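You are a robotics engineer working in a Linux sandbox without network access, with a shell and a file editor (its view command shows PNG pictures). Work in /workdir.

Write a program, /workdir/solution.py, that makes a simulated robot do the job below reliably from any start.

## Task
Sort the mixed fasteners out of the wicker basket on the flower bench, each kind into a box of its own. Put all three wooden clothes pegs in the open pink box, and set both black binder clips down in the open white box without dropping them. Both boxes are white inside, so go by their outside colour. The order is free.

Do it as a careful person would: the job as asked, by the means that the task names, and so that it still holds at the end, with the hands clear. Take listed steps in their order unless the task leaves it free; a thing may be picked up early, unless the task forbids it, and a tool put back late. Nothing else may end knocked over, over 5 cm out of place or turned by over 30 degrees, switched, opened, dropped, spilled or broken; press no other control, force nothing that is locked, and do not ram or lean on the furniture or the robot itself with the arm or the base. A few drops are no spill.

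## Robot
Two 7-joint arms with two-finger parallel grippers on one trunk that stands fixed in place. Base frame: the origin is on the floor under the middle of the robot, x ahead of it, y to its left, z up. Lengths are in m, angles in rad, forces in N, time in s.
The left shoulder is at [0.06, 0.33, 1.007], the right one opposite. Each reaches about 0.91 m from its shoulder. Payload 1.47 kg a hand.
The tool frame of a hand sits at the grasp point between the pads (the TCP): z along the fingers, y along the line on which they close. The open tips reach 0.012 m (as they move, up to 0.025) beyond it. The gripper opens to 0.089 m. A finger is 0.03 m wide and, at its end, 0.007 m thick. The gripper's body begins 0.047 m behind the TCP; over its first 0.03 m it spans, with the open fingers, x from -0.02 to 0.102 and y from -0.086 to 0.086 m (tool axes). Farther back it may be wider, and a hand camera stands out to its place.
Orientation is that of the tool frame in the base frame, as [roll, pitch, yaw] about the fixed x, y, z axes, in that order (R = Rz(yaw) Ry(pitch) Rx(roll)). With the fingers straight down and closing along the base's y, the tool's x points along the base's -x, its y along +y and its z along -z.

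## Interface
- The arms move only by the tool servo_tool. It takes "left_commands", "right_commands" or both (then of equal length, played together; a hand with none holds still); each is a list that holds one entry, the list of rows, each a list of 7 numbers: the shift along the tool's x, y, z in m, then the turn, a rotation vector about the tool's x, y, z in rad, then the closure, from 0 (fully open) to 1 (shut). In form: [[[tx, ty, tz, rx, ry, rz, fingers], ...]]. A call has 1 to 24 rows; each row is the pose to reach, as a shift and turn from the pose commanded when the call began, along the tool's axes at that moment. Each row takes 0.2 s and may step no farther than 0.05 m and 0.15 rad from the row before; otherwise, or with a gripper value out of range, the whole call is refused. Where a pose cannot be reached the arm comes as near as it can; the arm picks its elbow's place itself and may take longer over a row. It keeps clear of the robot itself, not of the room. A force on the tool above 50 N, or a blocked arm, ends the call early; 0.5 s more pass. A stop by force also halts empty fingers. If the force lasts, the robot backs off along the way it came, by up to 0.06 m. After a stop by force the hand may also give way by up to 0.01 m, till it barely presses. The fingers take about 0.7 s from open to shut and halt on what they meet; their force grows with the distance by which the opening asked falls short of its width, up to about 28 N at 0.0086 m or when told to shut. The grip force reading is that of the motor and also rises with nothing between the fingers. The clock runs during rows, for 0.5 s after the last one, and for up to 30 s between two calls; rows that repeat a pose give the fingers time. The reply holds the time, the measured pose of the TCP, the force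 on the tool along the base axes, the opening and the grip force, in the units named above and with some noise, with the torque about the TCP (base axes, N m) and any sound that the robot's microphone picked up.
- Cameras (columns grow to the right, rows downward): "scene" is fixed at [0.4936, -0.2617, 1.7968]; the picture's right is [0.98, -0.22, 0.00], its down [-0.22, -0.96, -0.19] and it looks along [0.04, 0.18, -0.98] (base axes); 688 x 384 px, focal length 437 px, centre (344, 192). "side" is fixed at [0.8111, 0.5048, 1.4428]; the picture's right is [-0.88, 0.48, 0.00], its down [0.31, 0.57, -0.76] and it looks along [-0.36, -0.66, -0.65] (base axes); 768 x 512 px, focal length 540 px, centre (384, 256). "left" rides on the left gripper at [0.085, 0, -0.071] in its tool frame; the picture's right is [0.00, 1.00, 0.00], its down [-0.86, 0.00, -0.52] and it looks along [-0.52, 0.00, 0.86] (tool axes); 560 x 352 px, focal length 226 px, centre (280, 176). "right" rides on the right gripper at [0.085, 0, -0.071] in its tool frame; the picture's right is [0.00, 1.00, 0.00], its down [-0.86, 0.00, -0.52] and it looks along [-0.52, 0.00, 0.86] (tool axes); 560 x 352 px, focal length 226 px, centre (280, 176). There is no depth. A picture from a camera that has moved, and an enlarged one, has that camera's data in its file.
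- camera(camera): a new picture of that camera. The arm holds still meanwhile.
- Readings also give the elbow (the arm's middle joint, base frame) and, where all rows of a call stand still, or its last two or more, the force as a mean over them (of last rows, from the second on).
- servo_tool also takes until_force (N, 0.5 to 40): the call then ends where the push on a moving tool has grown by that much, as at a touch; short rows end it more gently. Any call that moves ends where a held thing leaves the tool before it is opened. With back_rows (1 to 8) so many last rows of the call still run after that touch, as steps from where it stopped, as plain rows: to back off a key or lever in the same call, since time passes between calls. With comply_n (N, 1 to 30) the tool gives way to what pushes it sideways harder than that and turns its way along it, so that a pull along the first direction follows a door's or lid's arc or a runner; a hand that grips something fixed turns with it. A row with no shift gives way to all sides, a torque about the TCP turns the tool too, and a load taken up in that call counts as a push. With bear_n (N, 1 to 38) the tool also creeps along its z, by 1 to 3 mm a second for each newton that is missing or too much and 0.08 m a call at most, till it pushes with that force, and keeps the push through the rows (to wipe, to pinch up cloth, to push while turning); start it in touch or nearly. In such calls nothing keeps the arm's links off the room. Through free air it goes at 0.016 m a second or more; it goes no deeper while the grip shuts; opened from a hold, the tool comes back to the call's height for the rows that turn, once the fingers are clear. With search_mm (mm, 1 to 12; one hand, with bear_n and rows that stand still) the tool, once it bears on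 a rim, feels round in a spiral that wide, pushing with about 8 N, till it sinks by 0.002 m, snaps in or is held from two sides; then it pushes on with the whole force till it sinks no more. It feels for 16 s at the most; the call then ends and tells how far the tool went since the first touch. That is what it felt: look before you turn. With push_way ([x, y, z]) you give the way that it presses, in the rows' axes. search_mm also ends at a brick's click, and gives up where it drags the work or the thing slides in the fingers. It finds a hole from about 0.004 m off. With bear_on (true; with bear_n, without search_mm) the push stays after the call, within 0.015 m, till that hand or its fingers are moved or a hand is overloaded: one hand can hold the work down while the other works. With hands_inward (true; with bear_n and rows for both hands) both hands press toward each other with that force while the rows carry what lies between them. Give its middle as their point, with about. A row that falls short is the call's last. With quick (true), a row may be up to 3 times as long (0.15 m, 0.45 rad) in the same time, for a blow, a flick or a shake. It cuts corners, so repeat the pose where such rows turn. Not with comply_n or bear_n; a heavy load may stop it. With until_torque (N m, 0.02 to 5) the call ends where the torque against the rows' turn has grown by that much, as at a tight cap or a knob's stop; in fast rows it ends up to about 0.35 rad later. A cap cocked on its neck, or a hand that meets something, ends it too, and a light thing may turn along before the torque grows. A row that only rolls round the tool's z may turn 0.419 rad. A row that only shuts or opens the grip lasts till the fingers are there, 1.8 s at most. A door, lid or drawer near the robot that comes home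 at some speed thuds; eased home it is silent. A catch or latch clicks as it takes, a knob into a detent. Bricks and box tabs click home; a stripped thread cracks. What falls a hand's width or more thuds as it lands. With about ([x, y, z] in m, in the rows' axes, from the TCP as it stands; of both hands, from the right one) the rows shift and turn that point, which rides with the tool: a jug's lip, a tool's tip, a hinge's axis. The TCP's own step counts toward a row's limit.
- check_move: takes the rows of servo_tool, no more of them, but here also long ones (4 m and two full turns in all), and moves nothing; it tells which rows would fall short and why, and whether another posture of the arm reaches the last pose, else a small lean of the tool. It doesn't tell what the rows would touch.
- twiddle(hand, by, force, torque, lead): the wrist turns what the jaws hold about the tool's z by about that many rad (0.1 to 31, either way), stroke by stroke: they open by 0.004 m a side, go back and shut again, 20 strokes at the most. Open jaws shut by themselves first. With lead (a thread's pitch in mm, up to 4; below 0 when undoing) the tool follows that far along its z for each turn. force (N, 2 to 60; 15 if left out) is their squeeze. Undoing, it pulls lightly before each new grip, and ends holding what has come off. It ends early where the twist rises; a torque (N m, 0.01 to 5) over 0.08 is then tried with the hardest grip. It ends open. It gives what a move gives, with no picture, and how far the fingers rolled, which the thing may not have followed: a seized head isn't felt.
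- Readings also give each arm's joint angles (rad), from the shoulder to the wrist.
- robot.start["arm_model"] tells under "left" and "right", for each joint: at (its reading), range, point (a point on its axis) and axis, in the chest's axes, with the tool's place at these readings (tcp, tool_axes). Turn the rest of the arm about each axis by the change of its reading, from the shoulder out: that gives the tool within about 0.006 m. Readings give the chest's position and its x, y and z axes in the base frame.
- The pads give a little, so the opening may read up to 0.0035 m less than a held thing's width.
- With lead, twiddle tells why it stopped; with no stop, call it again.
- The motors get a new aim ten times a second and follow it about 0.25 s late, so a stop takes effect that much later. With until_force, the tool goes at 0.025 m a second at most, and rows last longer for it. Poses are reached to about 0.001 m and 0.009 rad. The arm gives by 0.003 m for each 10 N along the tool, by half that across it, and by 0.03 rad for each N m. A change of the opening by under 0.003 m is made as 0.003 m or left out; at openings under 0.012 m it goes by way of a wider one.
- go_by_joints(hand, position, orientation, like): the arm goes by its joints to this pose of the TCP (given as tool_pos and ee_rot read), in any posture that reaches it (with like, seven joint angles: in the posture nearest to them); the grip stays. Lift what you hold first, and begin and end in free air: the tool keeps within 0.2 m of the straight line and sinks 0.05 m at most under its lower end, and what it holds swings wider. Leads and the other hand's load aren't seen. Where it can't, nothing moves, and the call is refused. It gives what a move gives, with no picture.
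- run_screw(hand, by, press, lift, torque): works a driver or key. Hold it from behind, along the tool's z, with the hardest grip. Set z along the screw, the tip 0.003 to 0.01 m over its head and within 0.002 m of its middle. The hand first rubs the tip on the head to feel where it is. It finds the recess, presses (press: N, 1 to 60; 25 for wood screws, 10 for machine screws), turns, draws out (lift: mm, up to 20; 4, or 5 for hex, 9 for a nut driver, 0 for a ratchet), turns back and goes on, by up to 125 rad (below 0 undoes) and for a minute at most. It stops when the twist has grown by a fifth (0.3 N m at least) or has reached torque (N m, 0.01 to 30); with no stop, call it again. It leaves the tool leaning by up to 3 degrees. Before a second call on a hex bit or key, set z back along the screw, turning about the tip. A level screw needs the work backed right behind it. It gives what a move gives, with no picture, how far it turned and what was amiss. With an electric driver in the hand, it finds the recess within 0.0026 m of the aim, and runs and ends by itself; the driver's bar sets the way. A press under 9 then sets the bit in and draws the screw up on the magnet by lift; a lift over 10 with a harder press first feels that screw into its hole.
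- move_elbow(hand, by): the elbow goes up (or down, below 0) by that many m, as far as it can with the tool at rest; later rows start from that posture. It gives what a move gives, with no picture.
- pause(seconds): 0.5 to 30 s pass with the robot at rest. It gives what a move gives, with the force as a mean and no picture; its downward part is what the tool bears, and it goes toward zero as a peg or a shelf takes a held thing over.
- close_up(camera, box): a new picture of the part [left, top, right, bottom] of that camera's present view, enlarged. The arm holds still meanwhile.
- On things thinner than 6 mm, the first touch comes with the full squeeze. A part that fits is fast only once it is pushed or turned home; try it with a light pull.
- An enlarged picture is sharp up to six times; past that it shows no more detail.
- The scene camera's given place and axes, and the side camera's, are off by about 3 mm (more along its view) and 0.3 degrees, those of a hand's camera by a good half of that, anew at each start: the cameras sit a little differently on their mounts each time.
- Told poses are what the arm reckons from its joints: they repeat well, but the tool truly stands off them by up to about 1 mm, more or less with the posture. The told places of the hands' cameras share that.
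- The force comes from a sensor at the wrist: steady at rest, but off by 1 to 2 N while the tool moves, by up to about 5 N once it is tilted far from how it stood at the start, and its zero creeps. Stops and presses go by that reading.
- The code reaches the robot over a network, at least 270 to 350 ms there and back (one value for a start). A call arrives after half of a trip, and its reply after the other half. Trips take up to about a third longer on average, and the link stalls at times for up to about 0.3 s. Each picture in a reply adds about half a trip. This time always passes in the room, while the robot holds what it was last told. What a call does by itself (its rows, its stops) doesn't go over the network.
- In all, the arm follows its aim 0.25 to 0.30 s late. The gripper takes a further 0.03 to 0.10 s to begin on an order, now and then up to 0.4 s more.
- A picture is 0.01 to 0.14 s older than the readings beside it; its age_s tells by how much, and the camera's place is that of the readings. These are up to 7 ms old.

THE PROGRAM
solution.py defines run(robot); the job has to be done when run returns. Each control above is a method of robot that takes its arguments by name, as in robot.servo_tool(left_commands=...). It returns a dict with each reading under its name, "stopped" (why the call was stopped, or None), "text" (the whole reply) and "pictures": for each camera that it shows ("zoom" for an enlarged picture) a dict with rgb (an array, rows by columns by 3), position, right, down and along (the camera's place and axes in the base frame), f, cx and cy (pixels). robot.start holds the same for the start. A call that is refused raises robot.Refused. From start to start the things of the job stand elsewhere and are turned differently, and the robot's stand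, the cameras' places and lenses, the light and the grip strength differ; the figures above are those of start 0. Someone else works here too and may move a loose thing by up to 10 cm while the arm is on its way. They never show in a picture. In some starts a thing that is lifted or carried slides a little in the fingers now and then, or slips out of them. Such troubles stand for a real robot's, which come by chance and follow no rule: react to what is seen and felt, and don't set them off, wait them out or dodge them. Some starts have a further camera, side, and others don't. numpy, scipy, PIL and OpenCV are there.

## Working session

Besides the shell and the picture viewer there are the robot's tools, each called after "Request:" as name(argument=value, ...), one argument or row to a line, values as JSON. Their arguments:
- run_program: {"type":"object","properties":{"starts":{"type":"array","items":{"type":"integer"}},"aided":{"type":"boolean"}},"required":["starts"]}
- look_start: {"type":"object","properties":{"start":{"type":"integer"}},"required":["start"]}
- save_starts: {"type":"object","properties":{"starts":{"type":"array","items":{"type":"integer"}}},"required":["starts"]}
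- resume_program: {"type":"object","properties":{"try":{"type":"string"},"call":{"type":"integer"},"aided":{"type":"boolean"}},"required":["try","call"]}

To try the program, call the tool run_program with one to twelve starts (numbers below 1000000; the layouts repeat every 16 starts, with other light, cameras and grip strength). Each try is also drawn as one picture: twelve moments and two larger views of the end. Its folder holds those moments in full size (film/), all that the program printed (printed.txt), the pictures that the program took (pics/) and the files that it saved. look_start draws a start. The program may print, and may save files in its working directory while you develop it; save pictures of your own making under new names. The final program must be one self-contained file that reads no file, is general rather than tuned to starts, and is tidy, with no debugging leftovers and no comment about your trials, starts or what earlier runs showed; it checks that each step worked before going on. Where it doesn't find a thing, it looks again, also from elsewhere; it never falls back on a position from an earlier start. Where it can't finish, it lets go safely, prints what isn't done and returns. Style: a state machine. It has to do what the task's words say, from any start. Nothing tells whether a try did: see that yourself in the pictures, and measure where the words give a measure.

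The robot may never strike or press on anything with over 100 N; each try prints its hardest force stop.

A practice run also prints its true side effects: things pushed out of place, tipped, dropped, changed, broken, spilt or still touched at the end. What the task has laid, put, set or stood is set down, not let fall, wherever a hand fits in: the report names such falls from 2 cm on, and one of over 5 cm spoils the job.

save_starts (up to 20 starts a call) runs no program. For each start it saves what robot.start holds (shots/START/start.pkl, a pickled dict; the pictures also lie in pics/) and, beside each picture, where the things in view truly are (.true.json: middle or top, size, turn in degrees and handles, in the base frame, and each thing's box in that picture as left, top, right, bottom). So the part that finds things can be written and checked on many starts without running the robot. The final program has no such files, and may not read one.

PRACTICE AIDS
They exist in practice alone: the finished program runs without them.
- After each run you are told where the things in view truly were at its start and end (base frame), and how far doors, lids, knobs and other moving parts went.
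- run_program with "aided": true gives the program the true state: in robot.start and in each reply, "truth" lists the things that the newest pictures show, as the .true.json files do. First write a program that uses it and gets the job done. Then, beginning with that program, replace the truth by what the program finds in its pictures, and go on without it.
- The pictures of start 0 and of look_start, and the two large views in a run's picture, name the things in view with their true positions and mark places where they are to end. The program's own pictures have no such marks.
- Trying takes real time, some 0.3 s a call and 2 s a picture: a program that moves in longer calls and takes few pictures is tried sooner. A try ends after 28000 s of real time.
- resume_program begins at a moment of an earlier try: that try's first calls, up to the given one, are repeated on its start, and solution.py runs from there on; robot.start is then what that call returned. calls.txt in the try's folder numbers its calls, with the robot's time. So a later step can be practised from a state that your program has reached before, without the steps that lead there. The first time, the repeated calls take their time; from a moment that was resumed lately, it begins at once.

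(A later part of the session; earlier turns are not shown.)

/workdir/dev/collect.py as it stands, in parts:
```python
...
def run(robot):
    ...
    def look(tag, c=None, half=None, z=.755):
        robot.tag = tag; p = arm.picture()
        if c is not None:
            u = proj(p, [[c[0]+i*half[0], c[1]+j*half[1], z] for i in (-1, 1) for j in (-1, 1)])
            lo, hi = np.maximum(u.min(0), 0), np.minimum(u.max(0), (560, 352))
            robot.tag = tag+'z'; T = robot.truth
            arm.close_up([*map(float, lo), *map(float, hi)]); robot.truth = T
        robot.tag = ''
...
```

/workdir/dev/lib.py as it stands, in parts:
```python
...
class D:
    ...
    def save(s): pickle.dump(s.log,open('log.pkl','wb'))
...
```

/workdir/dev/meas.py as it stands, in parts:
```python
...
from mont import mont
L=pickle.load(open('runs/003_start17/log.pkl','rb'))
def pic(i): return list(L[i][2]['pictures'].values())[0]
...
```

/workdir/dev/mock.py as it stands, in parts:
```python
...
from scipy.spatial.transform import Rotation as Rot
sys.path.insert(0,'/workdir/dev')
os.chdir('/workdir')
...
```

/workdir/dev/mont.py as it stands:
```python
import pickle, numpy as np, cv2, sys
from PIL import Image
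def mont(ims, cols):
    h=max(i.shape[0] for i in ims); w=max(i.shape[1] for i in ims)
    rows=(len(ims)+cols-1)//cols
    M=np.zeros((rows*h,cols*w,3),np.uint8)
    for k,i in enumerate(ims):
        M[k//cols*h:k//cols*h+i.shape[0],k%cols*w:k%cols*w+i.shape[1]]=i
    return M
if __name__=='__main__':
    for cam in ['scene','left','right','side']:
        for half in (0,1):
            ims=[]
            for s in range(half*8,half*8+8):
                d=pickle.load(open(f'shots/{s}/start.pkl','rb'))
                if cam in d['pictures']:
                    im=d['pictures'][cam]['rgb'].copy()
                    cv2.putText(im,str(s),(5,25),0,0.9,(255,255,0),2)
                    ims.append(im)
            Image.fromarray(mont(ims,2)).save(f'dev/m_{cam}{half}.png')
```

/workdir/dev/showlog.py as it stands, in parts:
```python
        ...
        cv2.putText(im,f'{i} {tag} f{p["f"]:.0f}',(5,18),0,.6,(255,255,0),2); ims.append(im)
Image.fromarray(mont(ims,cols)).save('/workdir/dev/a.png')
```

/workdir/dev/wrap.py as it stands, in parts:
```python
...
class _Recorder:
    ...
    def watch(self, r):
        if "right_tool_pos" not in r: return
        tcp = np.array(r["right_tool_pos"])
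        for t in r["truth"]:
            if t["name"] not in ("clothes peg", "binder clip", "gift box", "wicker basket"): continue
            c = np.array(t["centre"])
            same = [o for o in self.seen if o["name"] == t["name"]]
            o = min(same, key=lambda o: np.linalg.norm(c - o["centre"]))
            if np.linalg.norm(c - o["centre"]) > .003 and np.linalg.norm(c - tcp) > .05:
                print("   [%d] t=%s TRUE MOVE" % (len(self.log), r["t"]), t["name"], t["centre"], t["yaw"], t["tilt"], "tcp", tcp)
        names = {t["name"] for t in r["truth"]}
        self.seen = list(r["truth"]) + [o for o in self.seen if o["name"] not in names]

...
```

Request:
run_program(
  starts=[32,33,34,35,36,37,38,39],
  aided=true,
)

```text
start 32: the program ran to its end; ended at 38 s after 18 calls; force stops 0; side effects: none; picture: runs/011_start32/film.png
truly, at the start (base frame, m): clothes peg middle [0.575, 0.08, 0.751], turned -90.0 degrees; gift box middle [0.65, -0.183, 0.788], turned -70.0 degrees; clothes peg middle [0.635, 0.01, 0.751], turned -90.0 degrees; clothes peg middle [0.6, 0.16, 0.751], turned -90.0 degrees; binder clip middle [0.63, 0.095, 0.751], turned -90.0 degrees; gift box middle [0.634, -0.377, 0.788], turned -20.0 degrees; binder clip middle [0.58, 0.01, 0.751], turned -90.0 degrees; wicker basket middle [0.58, 0.1, 0.805], turned -90.0 degrees; clothes peg jaw middle [0.575, 0.075, 0.76], turned to -0.0 degrees (shut 0.0, open 17.0); clothes peg jaw middle [0.6, 0.155, 0.76], turned to -0.0 degrees (shut 0.0, open 17.0); binder clip jaw middle [0.58, 0.005, 0.761], turned to -0.0 degrees (shut 0.0, open 28.0); binder clip jaw middle [0.63, 0.09, 0.761], turned to -0.0 degrees (shut 0.0, open 28.0)
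truly, at the end (base frame, m): clothes peg middle [0.575, 0.08, 0.751], turned -90.0 degrees; gift box middle [0.65, -0.183, 0.788], turned -70.0 degrees; clothes peg middle [0.635, 0.01, 0.751], turned -90.0 degrees; clothes peg middle [0.6, 0.16, 0.751], turned -90.0 degrees; binder clip middle [0.63, 0.095, 0.751], turned -90.0 degrees; gift box middle [0.634, -0.377, 0.788], turned -20.0 degrees; binder clip middle [0.58, 0.01, 0.751], turned -90.0 degrees; gold wrapping sheet middle [0.837, -0.373, 0.747], its own corners [[0.749, -0.301, 0.75], [0.765, -0.462, 0.74], [0.924, -0.448, 0.74], [0.91, -0.284, 0.74]], 100% lying open; small grey offcut middle [0.89, -0.443, 0.747], its own corners [[0.867, -0.378, 0.754], [0.871, -0.446, 0.745], [0.912, -0.554, 0.741], [0.91, -0.393, 0.753]], 100% lying open; gold-edged maroon offcut middle [0.979, -0.402, 0.749], its own corners [[0.829, -0.263, 0.748], [0.805, -0.43, 0.747], [1.144, -0.496, 0.742], [1.137, -0.419, 0.751]], 100% lying open; long grey sheet middle [0.958, -0.458, 0.744], its own corners [[0.804, -0.352, 0.753], [0.776, -0.499, 0.74], [1.112, -0.564, 0.738], [1.14, -0.416, 0.747]], 100% lying open; black paper offcut middle [0.857, -0.197, 0.744], its own corners [[0.783, -0.14, 0.756], [0.8, -0.255, 0.751], [0.925, -0.279, 0.741], [0.919, -0.115, 0.74]], 100% lying open; square maroon offcut middle [0.956, -0.345, 0.75], its own corners [[0.947, -0.271, 0.741], [0.882, -0.324, 0.75], [0.965, -0.434, 0.751], [1.031, -0.351, 0.752]], 100% lying open; short maroon offcut middle [0.886, -0.209, 0.742], its own corners [[0.845, -0.181, 0.742], [0.83, -0.257, 0.748], [0.941, -0.284, 0.741], [0.928, -0.115, 0.74]], 100% lying open; tool drawer middle [0.625, -0.198, 0.617], slid to 0.0 (shut 0.0, open 0.3);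 long gold-edged maroon sheet middle [1.017, -0.369, 0.746], its own corners [[0.773, -0.261, 0.752], [0.771, -0.47, 0.74], [1.26, -0.478, 0.74], [1.265, -0.269, 0.75]], 100% lying open
truly, parts that move: clothes peg jaw turns from 0 (shut) to 17 (open) degrees: -0 at the start, -0 to -0 on the way, -0 at the end; clothes peg jaw turns from 0 (shut) to 17 (open) degrees: -0 at the start, -0 to -0 on the way, -0 at the end; binder clip jaw turns from 0 (shut) to 28 (open) degrees: -0 at the start, -0 to -0 on the way, -0 at the end; binder clip jaw turns from 0 (shut) to 28 (open) degrees: -0 at the start, -0 to -0 on the way, -0 at the end; clothes peg jaw turns from 0 (shut) to 17 (open) degrees: -0 at the start, -0 to -0 on the way, -0 at the end; binder clip jaw turns from 0 (shut) to 28 (open) degrees: -0 at the start, -0 to -0 on the way, -0 at the end; tool drawer slides from 0 (shut) to 300 (open) mm: 0 at the start, 0 to 0 on the way, 0 at the end; clothes peg jaw turns from 0 (shut) to 17 (open) degrees: -0 at the start, -0 to -0 on the way, -0 at the end

start 33: the program ran to its end; ended at 35 s after 18 calls; force stops 0; side effects: none; picture: runs/011_start33/film.png
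truly, at the start (base frame, m): clothes peg middle [0.525, 0.08, 0.751], turned -90.0 degrees; gift box middle [0.5, -0.386, 0.788], turned -71.0 degrees; clothes peg middle [0.585, 0.01, 0.751], turned -90.0 degrees; clothes peg middle [0.55, 0.16, 0.751], turned -90.0 degrees; binder clip middle [0.58, 0.095, 0.751], turned -90.0 degrees; gift box middle [0.436, -0.183, 0.788], turned -79.0 degrees; binder clip middle [0.53, 0.01, 0.751], turned -90.0 degrees; wicker basket middle [0.53, 0.1, 0.805], turned -90.0 degrees; clothes peg jaw middle [0.525, 0.075, 0.76], turned to -0.0 degrees (shut 0.0, open 17.0); clothes peg jaw middle [0.55, 0.155, 0.76], turned to -0.0 degrees (shut 0.0, open 17.0); binder clip jaw middle [0.53, 0.005, 0.761], turned to -0.0 degrees (shut 0.0, open 28.0); binder clip jaw middle [0.58, 0.09, 0.761], turned to -0.0 degrees (shut 0.0, open 28.0)
truly, at the end (base frame, m): clothes peg middle [0.525, 0.08, 0.751], turned -90.0 degrees; gift box middle [0.5, -0.386, 0.788], turned -71.0 degrees; clothes peg middle [0.585, 0.01, 0.751], turned -90.0 degrees; clothes peg middle [0.55, 0.16, 0.751], turned -90.0 degrees; binder clip middle [0.58, 0.095, 0.751], turned -90.0 degrees; gift box middle [0.436, -0.183, 0.788], turned -79.0 degrees; binder clip middle [0.53, 0.01, 0.751], turned -90.0 degrees; binder clip jaw middle [0.53, 0.005, 0.761], turned to -0.0 degrees (shut 0.0, open 28.0); clothes peg jaw middle [0.585, 0.005, 0.76], turned to -0.0 degrees (shut 0.0, open 17.0); tool drawer middle [0.575, -0.198, 0.617], slid to 0.0 (shut 0.0, open 0.3); clothes peg jaw middle [0.525, 0.075, 0.76], turned to -0.0 degrees (shut 0.0, open 17.0); wicker basket middle [0.53, 0.1, 0.805], turned -90.0 degrees; binder clip jaw middle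 [0.58, 0.09, 0.761], turned to -0.0 degrees (shut 0.0, open 28.0); black paper offcut middle [0.807, -0.197, 0.744], its own corners [[0.733, -0.14, 0.756], [0.75, -0.255, 0.751], [0.875, -0.279, 0.741], [0.869, -0.115, 0.74]], 100% lying open; gold wrapping sheet middle [0.787, -0.373, 0.747], its own corners [[0.699, -0.301, 0.75], [0.715, -0.462, 0.74], [0.874, -0.448, 0.74], [0.86, -0.284, 0.74]], 100% lying open; short maroon offcut middle [0.836, -0.209, 0.742], its own corners [[0.795, -0.181, 0.742], [0.78, -0.256, 0.748], [0.891, -0.284, 0.741], [0.878, -0.115, 0.74]], 100% lying open
truly, parts that move: clothes peg jaw turns from 0 (shut) to 17 (open) degrees: -0 at the start, -0 to -0 on the way, -0 at the end; clothes peg jaw turns from 0 (shut) to 17 (open) degrees: -0 at the start, -0 to -0 on the way, -0 at the end; binder clip jaw turns from 0 (shut) to 28 (open) degrees: -0 at the start, -0 to -0 on the way, -0 at the end; binder clip jaw turns from 0 (shut) to 28 (open) degrees: -0 at the start, -0 to -0 on the way, -0 at the end; clothes peg jaw turns from 0 (shut) to 17 (open) degrees: -0 at the start, -0 to -0 on the way, -0 at the end; tool drawer slides from 0 (shut) to 300 (open) mm: 0 at the start, 0 to 0 on the way, 0 at the end; binder clip jaw turns from 0 (shut) to 28 (open) degrees: -0 at the start, -0 to -0 on the way, -0 at the end; clothes peg jaw turns from 0 (shut) to 17 (open) degrees: -0 at the start, -0 to -0 on the way, -0 at the end

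start 34: the program ran to its end; ended at 41 s after 18 calls; force stops 0; side effects: none; picture: runs/011_start34/film.png
truly, at the start (base frame, m): clothes peg middle [0.525, 0.08, 0.751], turned -90.0 degrees; gift box middle [0.626, -0.262, 0.788], turned -94.0 degrees; clothes peg middle [0.585, 0.01, 0.751], turned -90.0 degrees; clothes peg middle [0.55, 0.16, 0.751], turned -90.0 degrees; binder clip middle [0.58, 0.095, 0.751], turned -90.0 degrees; gift box middle [0.449, -0.423, 0.788], turned 0.0 degrees; binder clip middle [0.53, 0.01, 0.751], turned -90.0 degrees; wicker basket middle [0.53, 0.1, 0.805], turned -90.0 degrees; binder clip jaw middle [0.53, 0.005, 0.761], turned to -0.0 degrees (shut 0.0, open 28.0); clothes peg jaw middle [0.525, 0.075, 0.76], turned to -0.0 degrees (shut 0.0, open 17.0); clothes peg jaw middle [0.55, 0.155, 0.76], turned to -0.0 degrees (shut 0.0, open 17.0); clothes peg jaw middle [0.585, 0.005, 0.76], turned to -0.0 degrees (shut 0.0, open 17.0); binder clip jaw middle [0.58, 0.09, 0.761], turned to -0.0 degrees (shut 0.0, open 28.0)
truly, at the end (base frame, m): clothes peg middle [0.525, 0.08, 0.751], turned -90.0 degrees; gift box middle [0.626, -0.262, 0.788], turned -94.0 degrees; clothes peg middle [0.585, 0.01, 0.751], turned -90.0 degrees; clothes peg middle [0.55, 0.16, 0.751], turned -90.0 degrees; binder clip middle [0.58, 0.095, 0.751], turned -90.0 degrees; gift box middle [0.449, -0.423, 0.788], turned 0.0 degrees; binder clip middle [0.53, 0.01, 0.751], turned -90.0 degrees; gold wrapping sheet middle [0.787, -0.373, 0.747], its own corners [[0.699, -0.301, 0.75], [0.715, -0.462, 0.74], [0.874, -0.448, 0.74], [0.86, -0.284, 0.74]], 100% lying open
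truly, parts that move: binder clip jaw turns from 0 (shut) to 28 (open) degrees: -0 at the start, -0 to -0 on the way, -0 at the end; clothes peg jaw turns from 0 (shut) to 17 (open) degrees: -0 at the start, -0 to -0 on the way, -0 at the end; clothes peg jaw turns from 0 (shut) to 17 (open) degrees: -0 at the start, -0 to -0 on the way, -0 at the end; clothes peg jaw turns from 0 (shut) to 17 (open) degrees: -0 at the start, -0 to -0 on the way, -0 at the end; binder clip jaw turns from 0 (shut) to 28 (open) degrees: -0 at the start, -0 to -0 on the way, -0 at the end; binder clip jaw turns from 0 (shut) to 28 (open) degrees: -0 at the start, -0 to -0 on the way, -0 at the end; tool drawer slides from 0 (shut) to 300 (open) mm: 0 at the start, 0 to 0 on the way, 0 at the end; clothes peg jaw turns from 0 (shut) to 17 (open) degrees: -0 at the start, -0 to -0 on the way, -0 at the end

start 35: the program ran to its end; ended at 37 s after 18 calls; force stops 0; side effects: none; picture: runs/011_start35/film.png
truly, at the start (base frame, m): clothes peg middle [0.575, 0.03, 0.751], turned -90.0 degrees; gift box middle [0.57, -0.436, 0.788], turned -20.0 degrees; clothes peg middle [0.635, -0.04, 0.751], turned -90.0 degrees; clothes peg middle [0.6, 0.11, 0.751], turned -90.0 degrees; binder clip middle [0.63, 0.045, 0.751], turned -90.0 degrees; gift box middle [0.52, -0.25, 0.788], turned -90.0 degrees; binder clip middle [0.58, -0.04, 0.751], turned -90.0 degrees; wicker basket middle [0.58, 0.05, 0.805], turned -90.0 degrees; clothes peg jaw middle [0.575, 0.025, 0.76], turned to -0.0 degrees (shut 0.0, open 17.0); clothes peg jaw middle [0.6, 0.105, 0.76], turned to -0.0 degrees (shut 0.0, open 17.0)
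truly, at the end (base frame, m): clothes peg middle [0.575, 0.03, 0.751], turned -90.0 degrees; gift box middle [0.57, -0.436, 0.788], turned -20.0 degrees; clothes peg middle [0.635, -0.04, 0.751], turned -90.0 degrees; clothes peg middle [0.6, 0.11, 0.751], turned -90.0 degrees; binder clip middle [0.63, 0.045, 0.751], turned -90.0 degrees; gift box middle [0.52, -0.25, 0.788], turned -90.0 degrees; binder clip middle [0.58, -0.04, 0.751], turned -90.0 degrees; binder clip jaw middle [0.58, -0.045, 0.761], turned to -0.0 degrees (shut 0.0, open 28.0); clothes peg jaw middle [0.635, -0.045, 0.76], turned to -0.0 degrees (shut 0.0, open 17.0); tool drawer middle [0.625, -0.248, 0.617], slid to 0.0 (shut 0.0, open 0.3); clothes peg jaw middle [0.575, 0.025, 0.76], turned to -0.0 degrees (shut 0.0, open 17.0); gold wrapping sheet middle [0.837, -0.423, 0.747], its own corners [[0.749, -0.351, 0.75], [0.765, -0.512, 0.74], [0.924, -0.498, 0.74], [0.91, -0.334, 0.74]], 100% lying open; wicker basket middle [0.58, 0.05, 0.805], turned -90.0 degrees; black paper offcut middle [0.857, -0.247, 0.744], its own corners [[0.783, -0.19, 0.756], [0.8, -0.305, 0.751], [0.925, -0.329, 0.741], [0.919, -0.165, 0.74]], 100% lying open; binder clip jaw middle [0.63, 0.04, 0.761], turned to -0.0 degrees (shut 0.0, open 28.0); short maroon offcut middle [0.886, -0.259, 0.742], its own corners [[0.845, -0.231, 0.742], [0.83, -0.307, 0.748], [0.941, -0.334, 0.741], [0.928, -0.165, 0.74]], 100% lying open
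truly, parts that move: clothes peg jaw turns from 0 (shut) to 17 (open) degrees: -0 at the start, -0 to -0 on the way, -0 at the end; clothes peg jaw turns from 0 (shut) to 17 (open) degrees: -0 at the start, -0 to -0 on the way, -0 at the end; binder clip jaw turns from 0 (shut) to 28 (open) degrees: -0 at the start, -0 to -0 on the way, -0 at the end; binder clip jaw turns from 0 (shut) to 28 (open) degrees: -0 at the start, -0 to -0 on the way, -0 at the end; clothes peg jaw turns from 0 (shut) to 17 (open) degrees: -0 at the start, -0 to -0 on the way, -0 at the end; tool drawer slides from 0 (shut) to 300 (open) mm: 0 at the start, 0 to 0 on the way, 0 at the end; binder clip jaw turns from 0 (shut) to 28 (open) degrees: -0 at the start, -0 to -0 on the way, -0 at the end; clothes peg jaw turns from 0 (shut) to 17 (open) degrees: -0 at the start, -0 to -0 on the way, -0 at the end

start 36: the program ran to its end; ended at 36 s after 18 calls; force stops 0; side effects: none; picture: runs/011_start36/film.png
truly, at the start (base frame, m): clothes peg middle [0.525, 0.08, 0.751], turned -90.0 degrees; gift box middle [0.63, -0.2, 0.788], turned -90.0 degrees; clothes peg middle [0.585, 0.01, 0.751], turned -90.0 degrees; clothes peg middle [0.55, 0.16, 0.751], turned -90.0 degrees; binder clip middle [0.58, 0.095, 0.751], turned -90.0 degrees; gift box middle [0.456, -0.31, 0.788], turned 129.0 degrees; binder clip middle [0.53, 0.01, 0.751], turned -90.0 degrees; wicker basket middle [0.53, 0.1, 0.805], turned -90.0 degrees; clothes peg jaw middle [0.525, 0.076, 0.76], turned to -0.0 degrees (shut 0.0, open 17.0); clothes peg jaw middle [0.55, 0.156, 0.76], turned to -0.0 degrees (shut 0.0, open 17.0); binder clip jaw middle [0.53, 0.006, 0.761], turned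 to -0.0 degrees (shut 0.0, open 28.0); binder clip jaw middle [0.58, 0.091, 0.761], turned to -0.0 degrees (shut 0.0, open 28.0); clothes peg jaw middle [0.585, 0.006, 0.76], turned to -0.0 degrees (shut 0.0, open 17.0)
truly, at the end (base frame, m): clothes peg middle [0.525, 0.08, 0.751], turned -90.0 degrees; gift box middle [0.63, -0.2, 0.788], turned -90.0 degrees; clothes peg middle [0.585, 0.01, 0.751], turned -90.0 degrees; clothes peg middle [0.55, 0.16, 0.751], turned -90.0 degrees; binder clip middle [0.58, 0.095, 0.751], turned -90.0 degrees; gift box middle [0.456, -0.31, 0.788], turned 129.0 degrees; binder clip middle [0.53, 0.01, 0.751], turned -90.0 degrees; gold wrapping sheet middle [0.787, -0.373, 0.747], its own corners [[0.699, -0.301, 0.75], [0.715, -0.462, 0.74], [0.874, -0.448, 0.74], [0.86, -0.284, 0.74]], 100% lying open; tool drawer middle [0.575, -0.198, 0.617], slid to 0.0 (shut 0.0, open 0.3); binder clip jaw middle [0.53, 0.006, 0.761], turned to -0.0 degrees (shut 0.0, open 28.0); clothes peg jaw middle [0.585, 0.006, 0.76], turned to -0.0 degrees (shut 0.0, open 17.0); black paper offcut middle [0.807, -0.197, 0.744], its own corners [[0.733, -0.14, 0.756], [0.75, -0.254, 0.751], [0.875, -0.278, 0.741], [0.869, -0.115, 0.74]], 100% lying open; small grey offcut middle [0.84, -0.443, 0.747], its own corners [[0.817, -0.378, 0.754], [0.822, -0.446, 0.745], [0.862, -0.554, 0.741], [0.86, -0.393, 0.753]], 100% lying open
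truly, parts that move: clothes peg jaw turns from 0 (shut) to 17 (open) degrees: -0 at the start, -0 to -0 on the way, -0 at the end; clothes peg jaw turns from 0 (shut) to 17 (open) degrees: -0 at the start, -0 to -0 on the way, -0 at the end; binder clip jaw turns from 0 (shut) to 28 (open) degrees: -0 at the start, -0 to -0 on the way, -0 at the end; binder clip jaw turns from 0 (shut) to 28 (open) degrees: -0 at the start, -0 to -0 on the way, -0 at the end; clothes peg jaw turns from 0 (shut) to 17 (open) degrees: -0 at the start, -0 to -0 on the way, -0 at the end; binder clip jaw turns from 0 (shut) to 28 (open) degrees: -0 at the start, -0 to -0 on the way, -0 at the end; clothes peg jaw turns from 0 (shut) to 17 (open) degrees: -0 at the start, -0 to -0 on the way, -0 at the end; tool drawer slides from 0 (shut) to 300 (open) mm: 0 at the start, 0 to 0 on the way, 0 at the end

start 37: the program ran to its end; ended at 36 s after 18 calls; force stops 0; side effects: none; picture: runs/011_start37/film.png
truly, at the start (base frame, m): clothes peg middle [0.525, 0.13, 0.751], turned -90.0 degrees; gift box middle [0.618, -0.17, 0.788], turned -83.0 degrees; clothes peg middle [0.585, 0.06, 0.751], turned -90.0 degrees; clothes peg middle [0.55, 0.21, 0.751], turned -90.0 degrees; binder clip middle [0.58, 0.145, 0.751], turned -90.0 degrees; gift box middle [0.437, -0.194, 0.788], turned 106.0 degrees; binder clip middle [0.53, 0.06, 0.751], turned -90.0 degrees; binder clip jaw middle [0.53, 0.055, 0.761], turned to -0.0 degrees (shut 0.0, open 28.0); wicker basket middle [0.53, 0.15, 0.805], turned -90.0 degrees; clothes peg jaw middle [0.585, 0.055, 0.76], turned to -0.0 degrees (shut 0.0, open 17.0); clothes peg jaw middle [0.525, 0.125, 0.76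], turned to -0.0 degrees (shut 0.0, open 17.0); clothes peg jaw middle [0.55, 0.205, 0.76], turned to -0.0 degrees (shut 0.0, open 17.0); binder clip jaw middle [0.58, 0.14, 0.761], turned to -0.0 degrees (shut 0.0, open 28.0)
truly, at the end (base frame, m): clothes peg middle [0.525, 0.13, 0.751], turned -90.0 degrees; gift box middle [0.618, -0.17, 0.788], turned -83.0 degrees; clothes peg middle [0.585, 0.06, 0.751], turned -90.0 degrees; clothes peg middle [0.55, 0.21, 0.751], turned -90.0 degrees; binder clip middle [0.58, 0.145, 0.751], turned -90.0 degrees; gift box middle [0.437, -0.194, 0.788], turned 106.0 degrees; binder clip middle [0.53, 0.06, 0.751], turned -90.0 degrees; binder clip jaw middle [0.53, 0.055, 0.761], turned to -0.0 degrees (shut 0.0, open 28.0); tool drawer middle [0.575, -0.148, 0.617], slid to 0.0 (shut 0.0, open 0.3); clothes peg jaw middle [0.585, 0.055, 0.76], turned to -0.0 degrees (shut 0.0, open 17.0); gold wrapping sheet middle [0.787, -0.323, 0.747], its own corners [[0.699, -0.251, 0.75], [0.715, -0.412, 0.74], [0.874, -0.398, 0.74], [0.86, -0.234, 0.74]], 100% lying open; black paper offcut middle [0.807, -0.147, 0.744], its own corners [[0.733, -0.09, 0.756], [0.75, -0.205, 0.751], [0.875, -0.229, 0.741], [0.869, -0.065, 0.74]], 100% lying open; clothes peg jaw middle [0.525, 0.125, 0.76], turned to -0.0 degrees (shut 0.0, open 17.0); wicker basket middle [0.53, 0.15, 0.805], turned -90.0 degrees
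truly, parts that move: binder clip jaw turns from 0 (shut) to 28 (open) degrees: -0 at the start, -0 to -0 on the way, -0 at the end; clothes peg jaw turns from 0 (shut) to 17 (open) degrees: -0 at the start, -0 to -0 on the way, -0 at the end; clothes peg jaw turns from 0 (shut) to 17 (open) degrees: -0 at the start, -0 to -0 on the way, -0 at the end; clothes peg jaw turns from 0 (shut) to 17 (open) degrees: -0 at the start, -0 to -0 on the way, -0 at the end; binder clip jaw turns from 0 (shut) to 28 (open) degrees: -0 at the start, -0 to -0 on the way, -0 at the end; clothes peg jaw turns from 0 (shut) to 17 (open) degrees: -0 at the start, -0 to -0 on the way, -0 at the end; tool drawer slides from 0 (shut) to 300 (open) mm: 0 at the start, 0 to 0 on the way, 0 at the end; binder clip jaw turns from 0 (shut) to 28 (open) degrees: -0 at the start, -0 to -0 on the way, -0 at the end

start 38: the program ran to its end; ended at 38 s after 18 calls; force stops 0; side effects: none; picture: runs/011_start38/film.png
truly, at the start (base frame, m): clothes peg middle [0.475, 0.08, 0.751], turned -90.0 degrees; gift box middle [0.489, -0.384, 0.788], turned -25.0 degrees; clothes peg middle [0.535, 0.01, 0.751], turned -90.0 degrees; clothes peg middle [0.5, 0.16, 0.751], turned -90.0 degrees; binder clip middle [0.53, 0.095, 0.751], turned -90.0 degrees; gift box middle [0.433, -0.163, 0.788], turned 4.0 degrees; binder clip middle [0.48, 0.01, 0.751], turned -90.0 degrees; wicker basket middle [0.48, 0.1, 0.805], turned -90.0 degrees; clothes peg jaw middle [0.475, 0.075, 0.76], turned to -0.0 degrees (shut 0.0, open 17.0); clothes peg jaw middle [0.5, 0.155, 0.76], turned to -0.0 degrees (shut 0.0, open 17.0); binder clip jaw middle [0.53, 0.09, 0.761], turned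 to -0.0 degrees (shut 0.0, open 28.0); binder clip jaw middle [0.48, 0.005, 0.761], turned to -0.0 degrees (shut 0.0, open 28.0); clothes peg jaw middle [0.535, 0.005, 0.76], turned to -0.0 degrees (shut 0.0, open 17.0)
truly, at the end (base frame, m): clothes peg middle [0.475, 0.08, 0.751], turned -90.0 degrees; gift box middle [0.489, -0.384, 0.788], turned -25.0 degrees; clothes peg middle [0.535, 0.01, 0.751], turned -90.0 degrees; clothes peg middle [0.5, 0.16, 0.751], turned -90.0 degrees; binder clip middle [0.53, 0.095, 0.751], turned -90.0 degrees; gift box middle [0.433, -0.163, 0.788], turned 4.0 degrees; binder clip middle [0.48, 0.01, 0.751], turned -90.0 degrees; binder clip jaw middle [0.48, 0.005, 0.761], turned to -0.0 degrees (shut 0.0, open 28.0); clothes peg jaw middle [0.535, 0.005, 0.76], turned to -0.0 degrees (shut 0.0, open 17.0); tool drawer middle [0.525, -0.198, 0.617], slid to 0.0 (shut 0.0, open 0.3); clothes peg jaw middle [0.475, 0.075, 0.76], turned to -0.0 degrees (shut 0.0, open 17.0); wicker basket middle [0.48, 0.1, 0.805], turned -90.0 degrees; binder clip jaw middle [0.53, 0.09, 0.761], turned to -0.0 degrees (shut 0.0, open 28.0); black paper offcut middle [0.757, -0.197, 0.744], its own corners [[0.683, -0.14, 0.756], [0.7, -0.255, 0.751], [0.825, -0.279, 0.741], [0.819, -0.115, 0.74]], 100% lying open; gold wrapping sheet middle [0.737, -0.373, 0.747], its own corners [[0.649, -0.301, 0.75], [0.665, -0.462, 0.74], [0.824, -0.448, 0.74], [0.81, -0.284, 0.74]], 100% lying open; short maroon offcut middle [0.786, -0.209, 0.742], its own corners [[0.745, -0.181, 0.742], [0.73, -0.256, 0.748], [0.841, -0.284, 0.741], [0.828, -0.115, 0.74]], 100% lying open
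truly, parts that move: clothes peg jaw turns from 0 (shut) to 17 (open) degrees: -0 at the start, -0 to -0 on the way, -0 at the end; clothes peg jaw turns from 0 (shut) to 17 (open) degrees: -0 at the start, -0 to -0 on the way, -0 at the end; binder clip jaw turns from 0 (shut) to 28 (open) degrees: -0 at the start, -0 to -0 on the way, -0 at the end; binder clip jaw turns from 0 (shut) to 28 (open) degrees: -0 at the start, -0 to -0 on the way, -0 at the end; clothes peg jaw turns from 0 (shut) to 17 (open) degrees: -0 at the start, -0 to -0 on the way, -0 at the end; binder clip jaw turns from 0 (shut) to 28 (open) degrees: -0 at the start, -0 to -0 on the way, -0 at the end; tool drawer slides from 0 (shut) to 300 (open) mm: 0 at the start, 0 to 0 on the way, 0 at the end; clothes peg jaw turns from 0 (shut) to 17 (open) degrees: -0 at the start, -0 to -0 on the way, -0 at the end

start 39: the program ran to its end; ended at 37 s after 18 calls; force stops 0; side effects: none; picture: runs/011_start39/film.png
truly, at the start (base frame, m): clothes peg middle [0.525, 0.03, 0.751], turned -90.0 degrees; gift box middle [0.543, -0.458, 0.788], turned -69.0 degrees; clothes peg middle [0.585, -0.04, 0.751], turned -90.0 degrees; clothes peg middle [0.55, 0.11, 0.751], turned -90.0 degrees; binder clip middle [0.58, 0.045, 0.751], turned -90.0 degrees; gift box middle [0.476, -0.235, 0.788], turned -97.0 degrees; binder clip middle [0.53, -0.04, 0.751], turned -90.0 degrees; wicker basket middle [0.53, 0.05, 0.805], turned -90.0 degrees; binder clip jaw middle [0.53, -0.045, 0.761], turned to -0.0 degrees (shut 0.0, open 28.0); clothes peg jaw middle [0.55, 0.105, 0.76], turned to -0.0 degrees (shut 0.0, open 17.0); clothes peg jaw middle [0.525, 0.025, 0.76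], turned to -0.0 degrees (shut 0.0, open 17.0); binder clip jaw middle [0.58, 0.04, 0.761], turned to -0.0 degrees (shut 0.0, open 28.0); clothes peg jaw middle [0.585, -0.045, 0.76], turned to -0.0 degrees (shut 0.0, open 17.0)
truly, at the end (base frame, m): clothes peg middle [0.525, 0.03, 0.751], turned -90.0 degrees; gift box middle [0.543, -0.458, 0.788], turned -69.0 degrees; clothes peg middle [0.585, -0.04, 0.751], turned -90.0 degrees; clothes peg middle [0.55, 0.11, 0.751], turned -90.0 degrees; binder clip middle [0.58, 0.045, 0.751], turned -90.0 degrees; gift box middle [0.476, -0.235, 0.788], turned -97.0 degrees; binder clip middle [0.53, -0.04, 0.751], turned -90.0 degrees; binder clip jaw middle [0.53, -0.045, 0.761], turned to -0.0 degrees (shut 0.0, open 28.0); clothes peg jaw middle [0.585, -0.045, 0.76], turned to -0.0 degrees (shut 0.0, open 17.0); tool drawer middle [0.575, -0.248, 0.617], slid to 0.0 (shut 0.0, open 0.3); clothes peg jaw middle [0.525, 0.025, 0.76], turned to -0.0 degrees (shut 0.0, open 17.0); wicker basket middle [0.53, 0.05, 0.805], turned -90.0 degrees; black paper offcut middle [0.807, -0.247, 0.744], its own corners [[0.733, -0.19, 0.756], [0.75, -0.305, 0.751], [0.875, -0.329, 0.741], [0.869, -0.165, 0.74]], 100% lying open; gold wrapping sheet middle [0.787, -0.423, 0.747], its own corners [[0.699, -0.351, 0.75], [0.715, -0.512, 0.74], [0.874, -0.498, 0.74], [0.86, -0.334, 0.74]], 100% lying open; binder clip jaw middle [0.58, 0.04, 0.761], turned to -0.0 degrees (shut 0.0, open 28.0); short maroon offcut middle [0.836, -0.259, 0.742], its own corners [[0.795, -0.231, 0.742], [0.78, -0.306, 0.748], [0.891, -0.334, 0.741], [0.878, -0.165, 0.74]], 100% lying open
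truly, parts that move: binder clip jaw turns from 0 (shut) to 28 (open) degrees: -0 at the start, -0 to -0 on the way, -0 at the end; clothes peg jaw turns from 0 (shut) to 17 (open) degrees: -0 at the start, -0 to -0 on the way, -0 at the end; clothes peg jaw turns from 0 (shut) to 17 (open) degrees: -0 at the start, -0 to -0 on the way, -0 at the end; binder clip jaw turns from 0 (shut) to 28 (open) degrees: -0 at the start, -0 to -0 on the way, -0 at the end; clothes peg jaw turns from 0 (shut) to 17 (open) degrees: -0 at the start, -0 to -0 on the way, -0 at the end; binder clip jaw turns from 0 (shut) to 28 (open) degrees: -0 at the start, -0 to -0 on the way, -0 at the end; tool drawer slides from 0 (shut) to 300 (open) mm: 0 at the start, 0 to 0 on the way, 0 at the end; clothes peg jaw turns from 0 (shut) to 17 (open) degrees: -0 at the start, -0 to -0 on the way, -0 at the end
```

```bash
cd /workdir; cat > dev/data.py <<'E'
import pickle,glob,numpy as np,cv2,sys
from PIL import Image
sys.path.insert(0,'/workdir/dev')
from mont import mont
def load(*names):
    ns={}
    exec('\n'.join(open(f'/workdir/src/{n}.py').read() for n in names),ns); return ns
def pics(run,*tags):
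    L=pickle.load(open(run+'/log.pkl','rb')); T={}; state=None
    for i,(n,tag,r) in enumerate(L):
        if 'right_tool_pos' in r: state=r
        for name in {t['name'] for t in r.get('truth',[])}:
            if n!='close_up' or name not in T: T[name]=[t for t in r['truth'] if t['name']==name]
        if n in('camera','close_up') and (not tags or tag in tags):
            yield i,tag,list(r['pictures'].values())[0],dict(T),state
def show(ims,cols,out='/workdir/dev/a.png'): Image.fromarray(mont(ims,cols)).save(out)
def label(im,s):
    im=np.ascontiguousarray(im).copy(); cv2.putText(im,str(s),(5,16),0,.5,(255,255,0),1,cv2.LINE_AA); return im
E
python3 - <<'E'
import sys; sys.path.insert(0,'dev')
from data import *
ims=[]
for run in sorted(glob.glob('runs/011_*')):
    for i,tag,p,T,s in pics(run,'over'): ims.append(label(p['rgb'],run[-2:]))
for run in sorted(glob.glob('runs/011_*'))[:1]:
    for i,tag,p,T,s in pics(run,'box'): ims.append(label(p['rgb'],run[-2:]))
show(ims,3)
E
```

```text
(no output)
```

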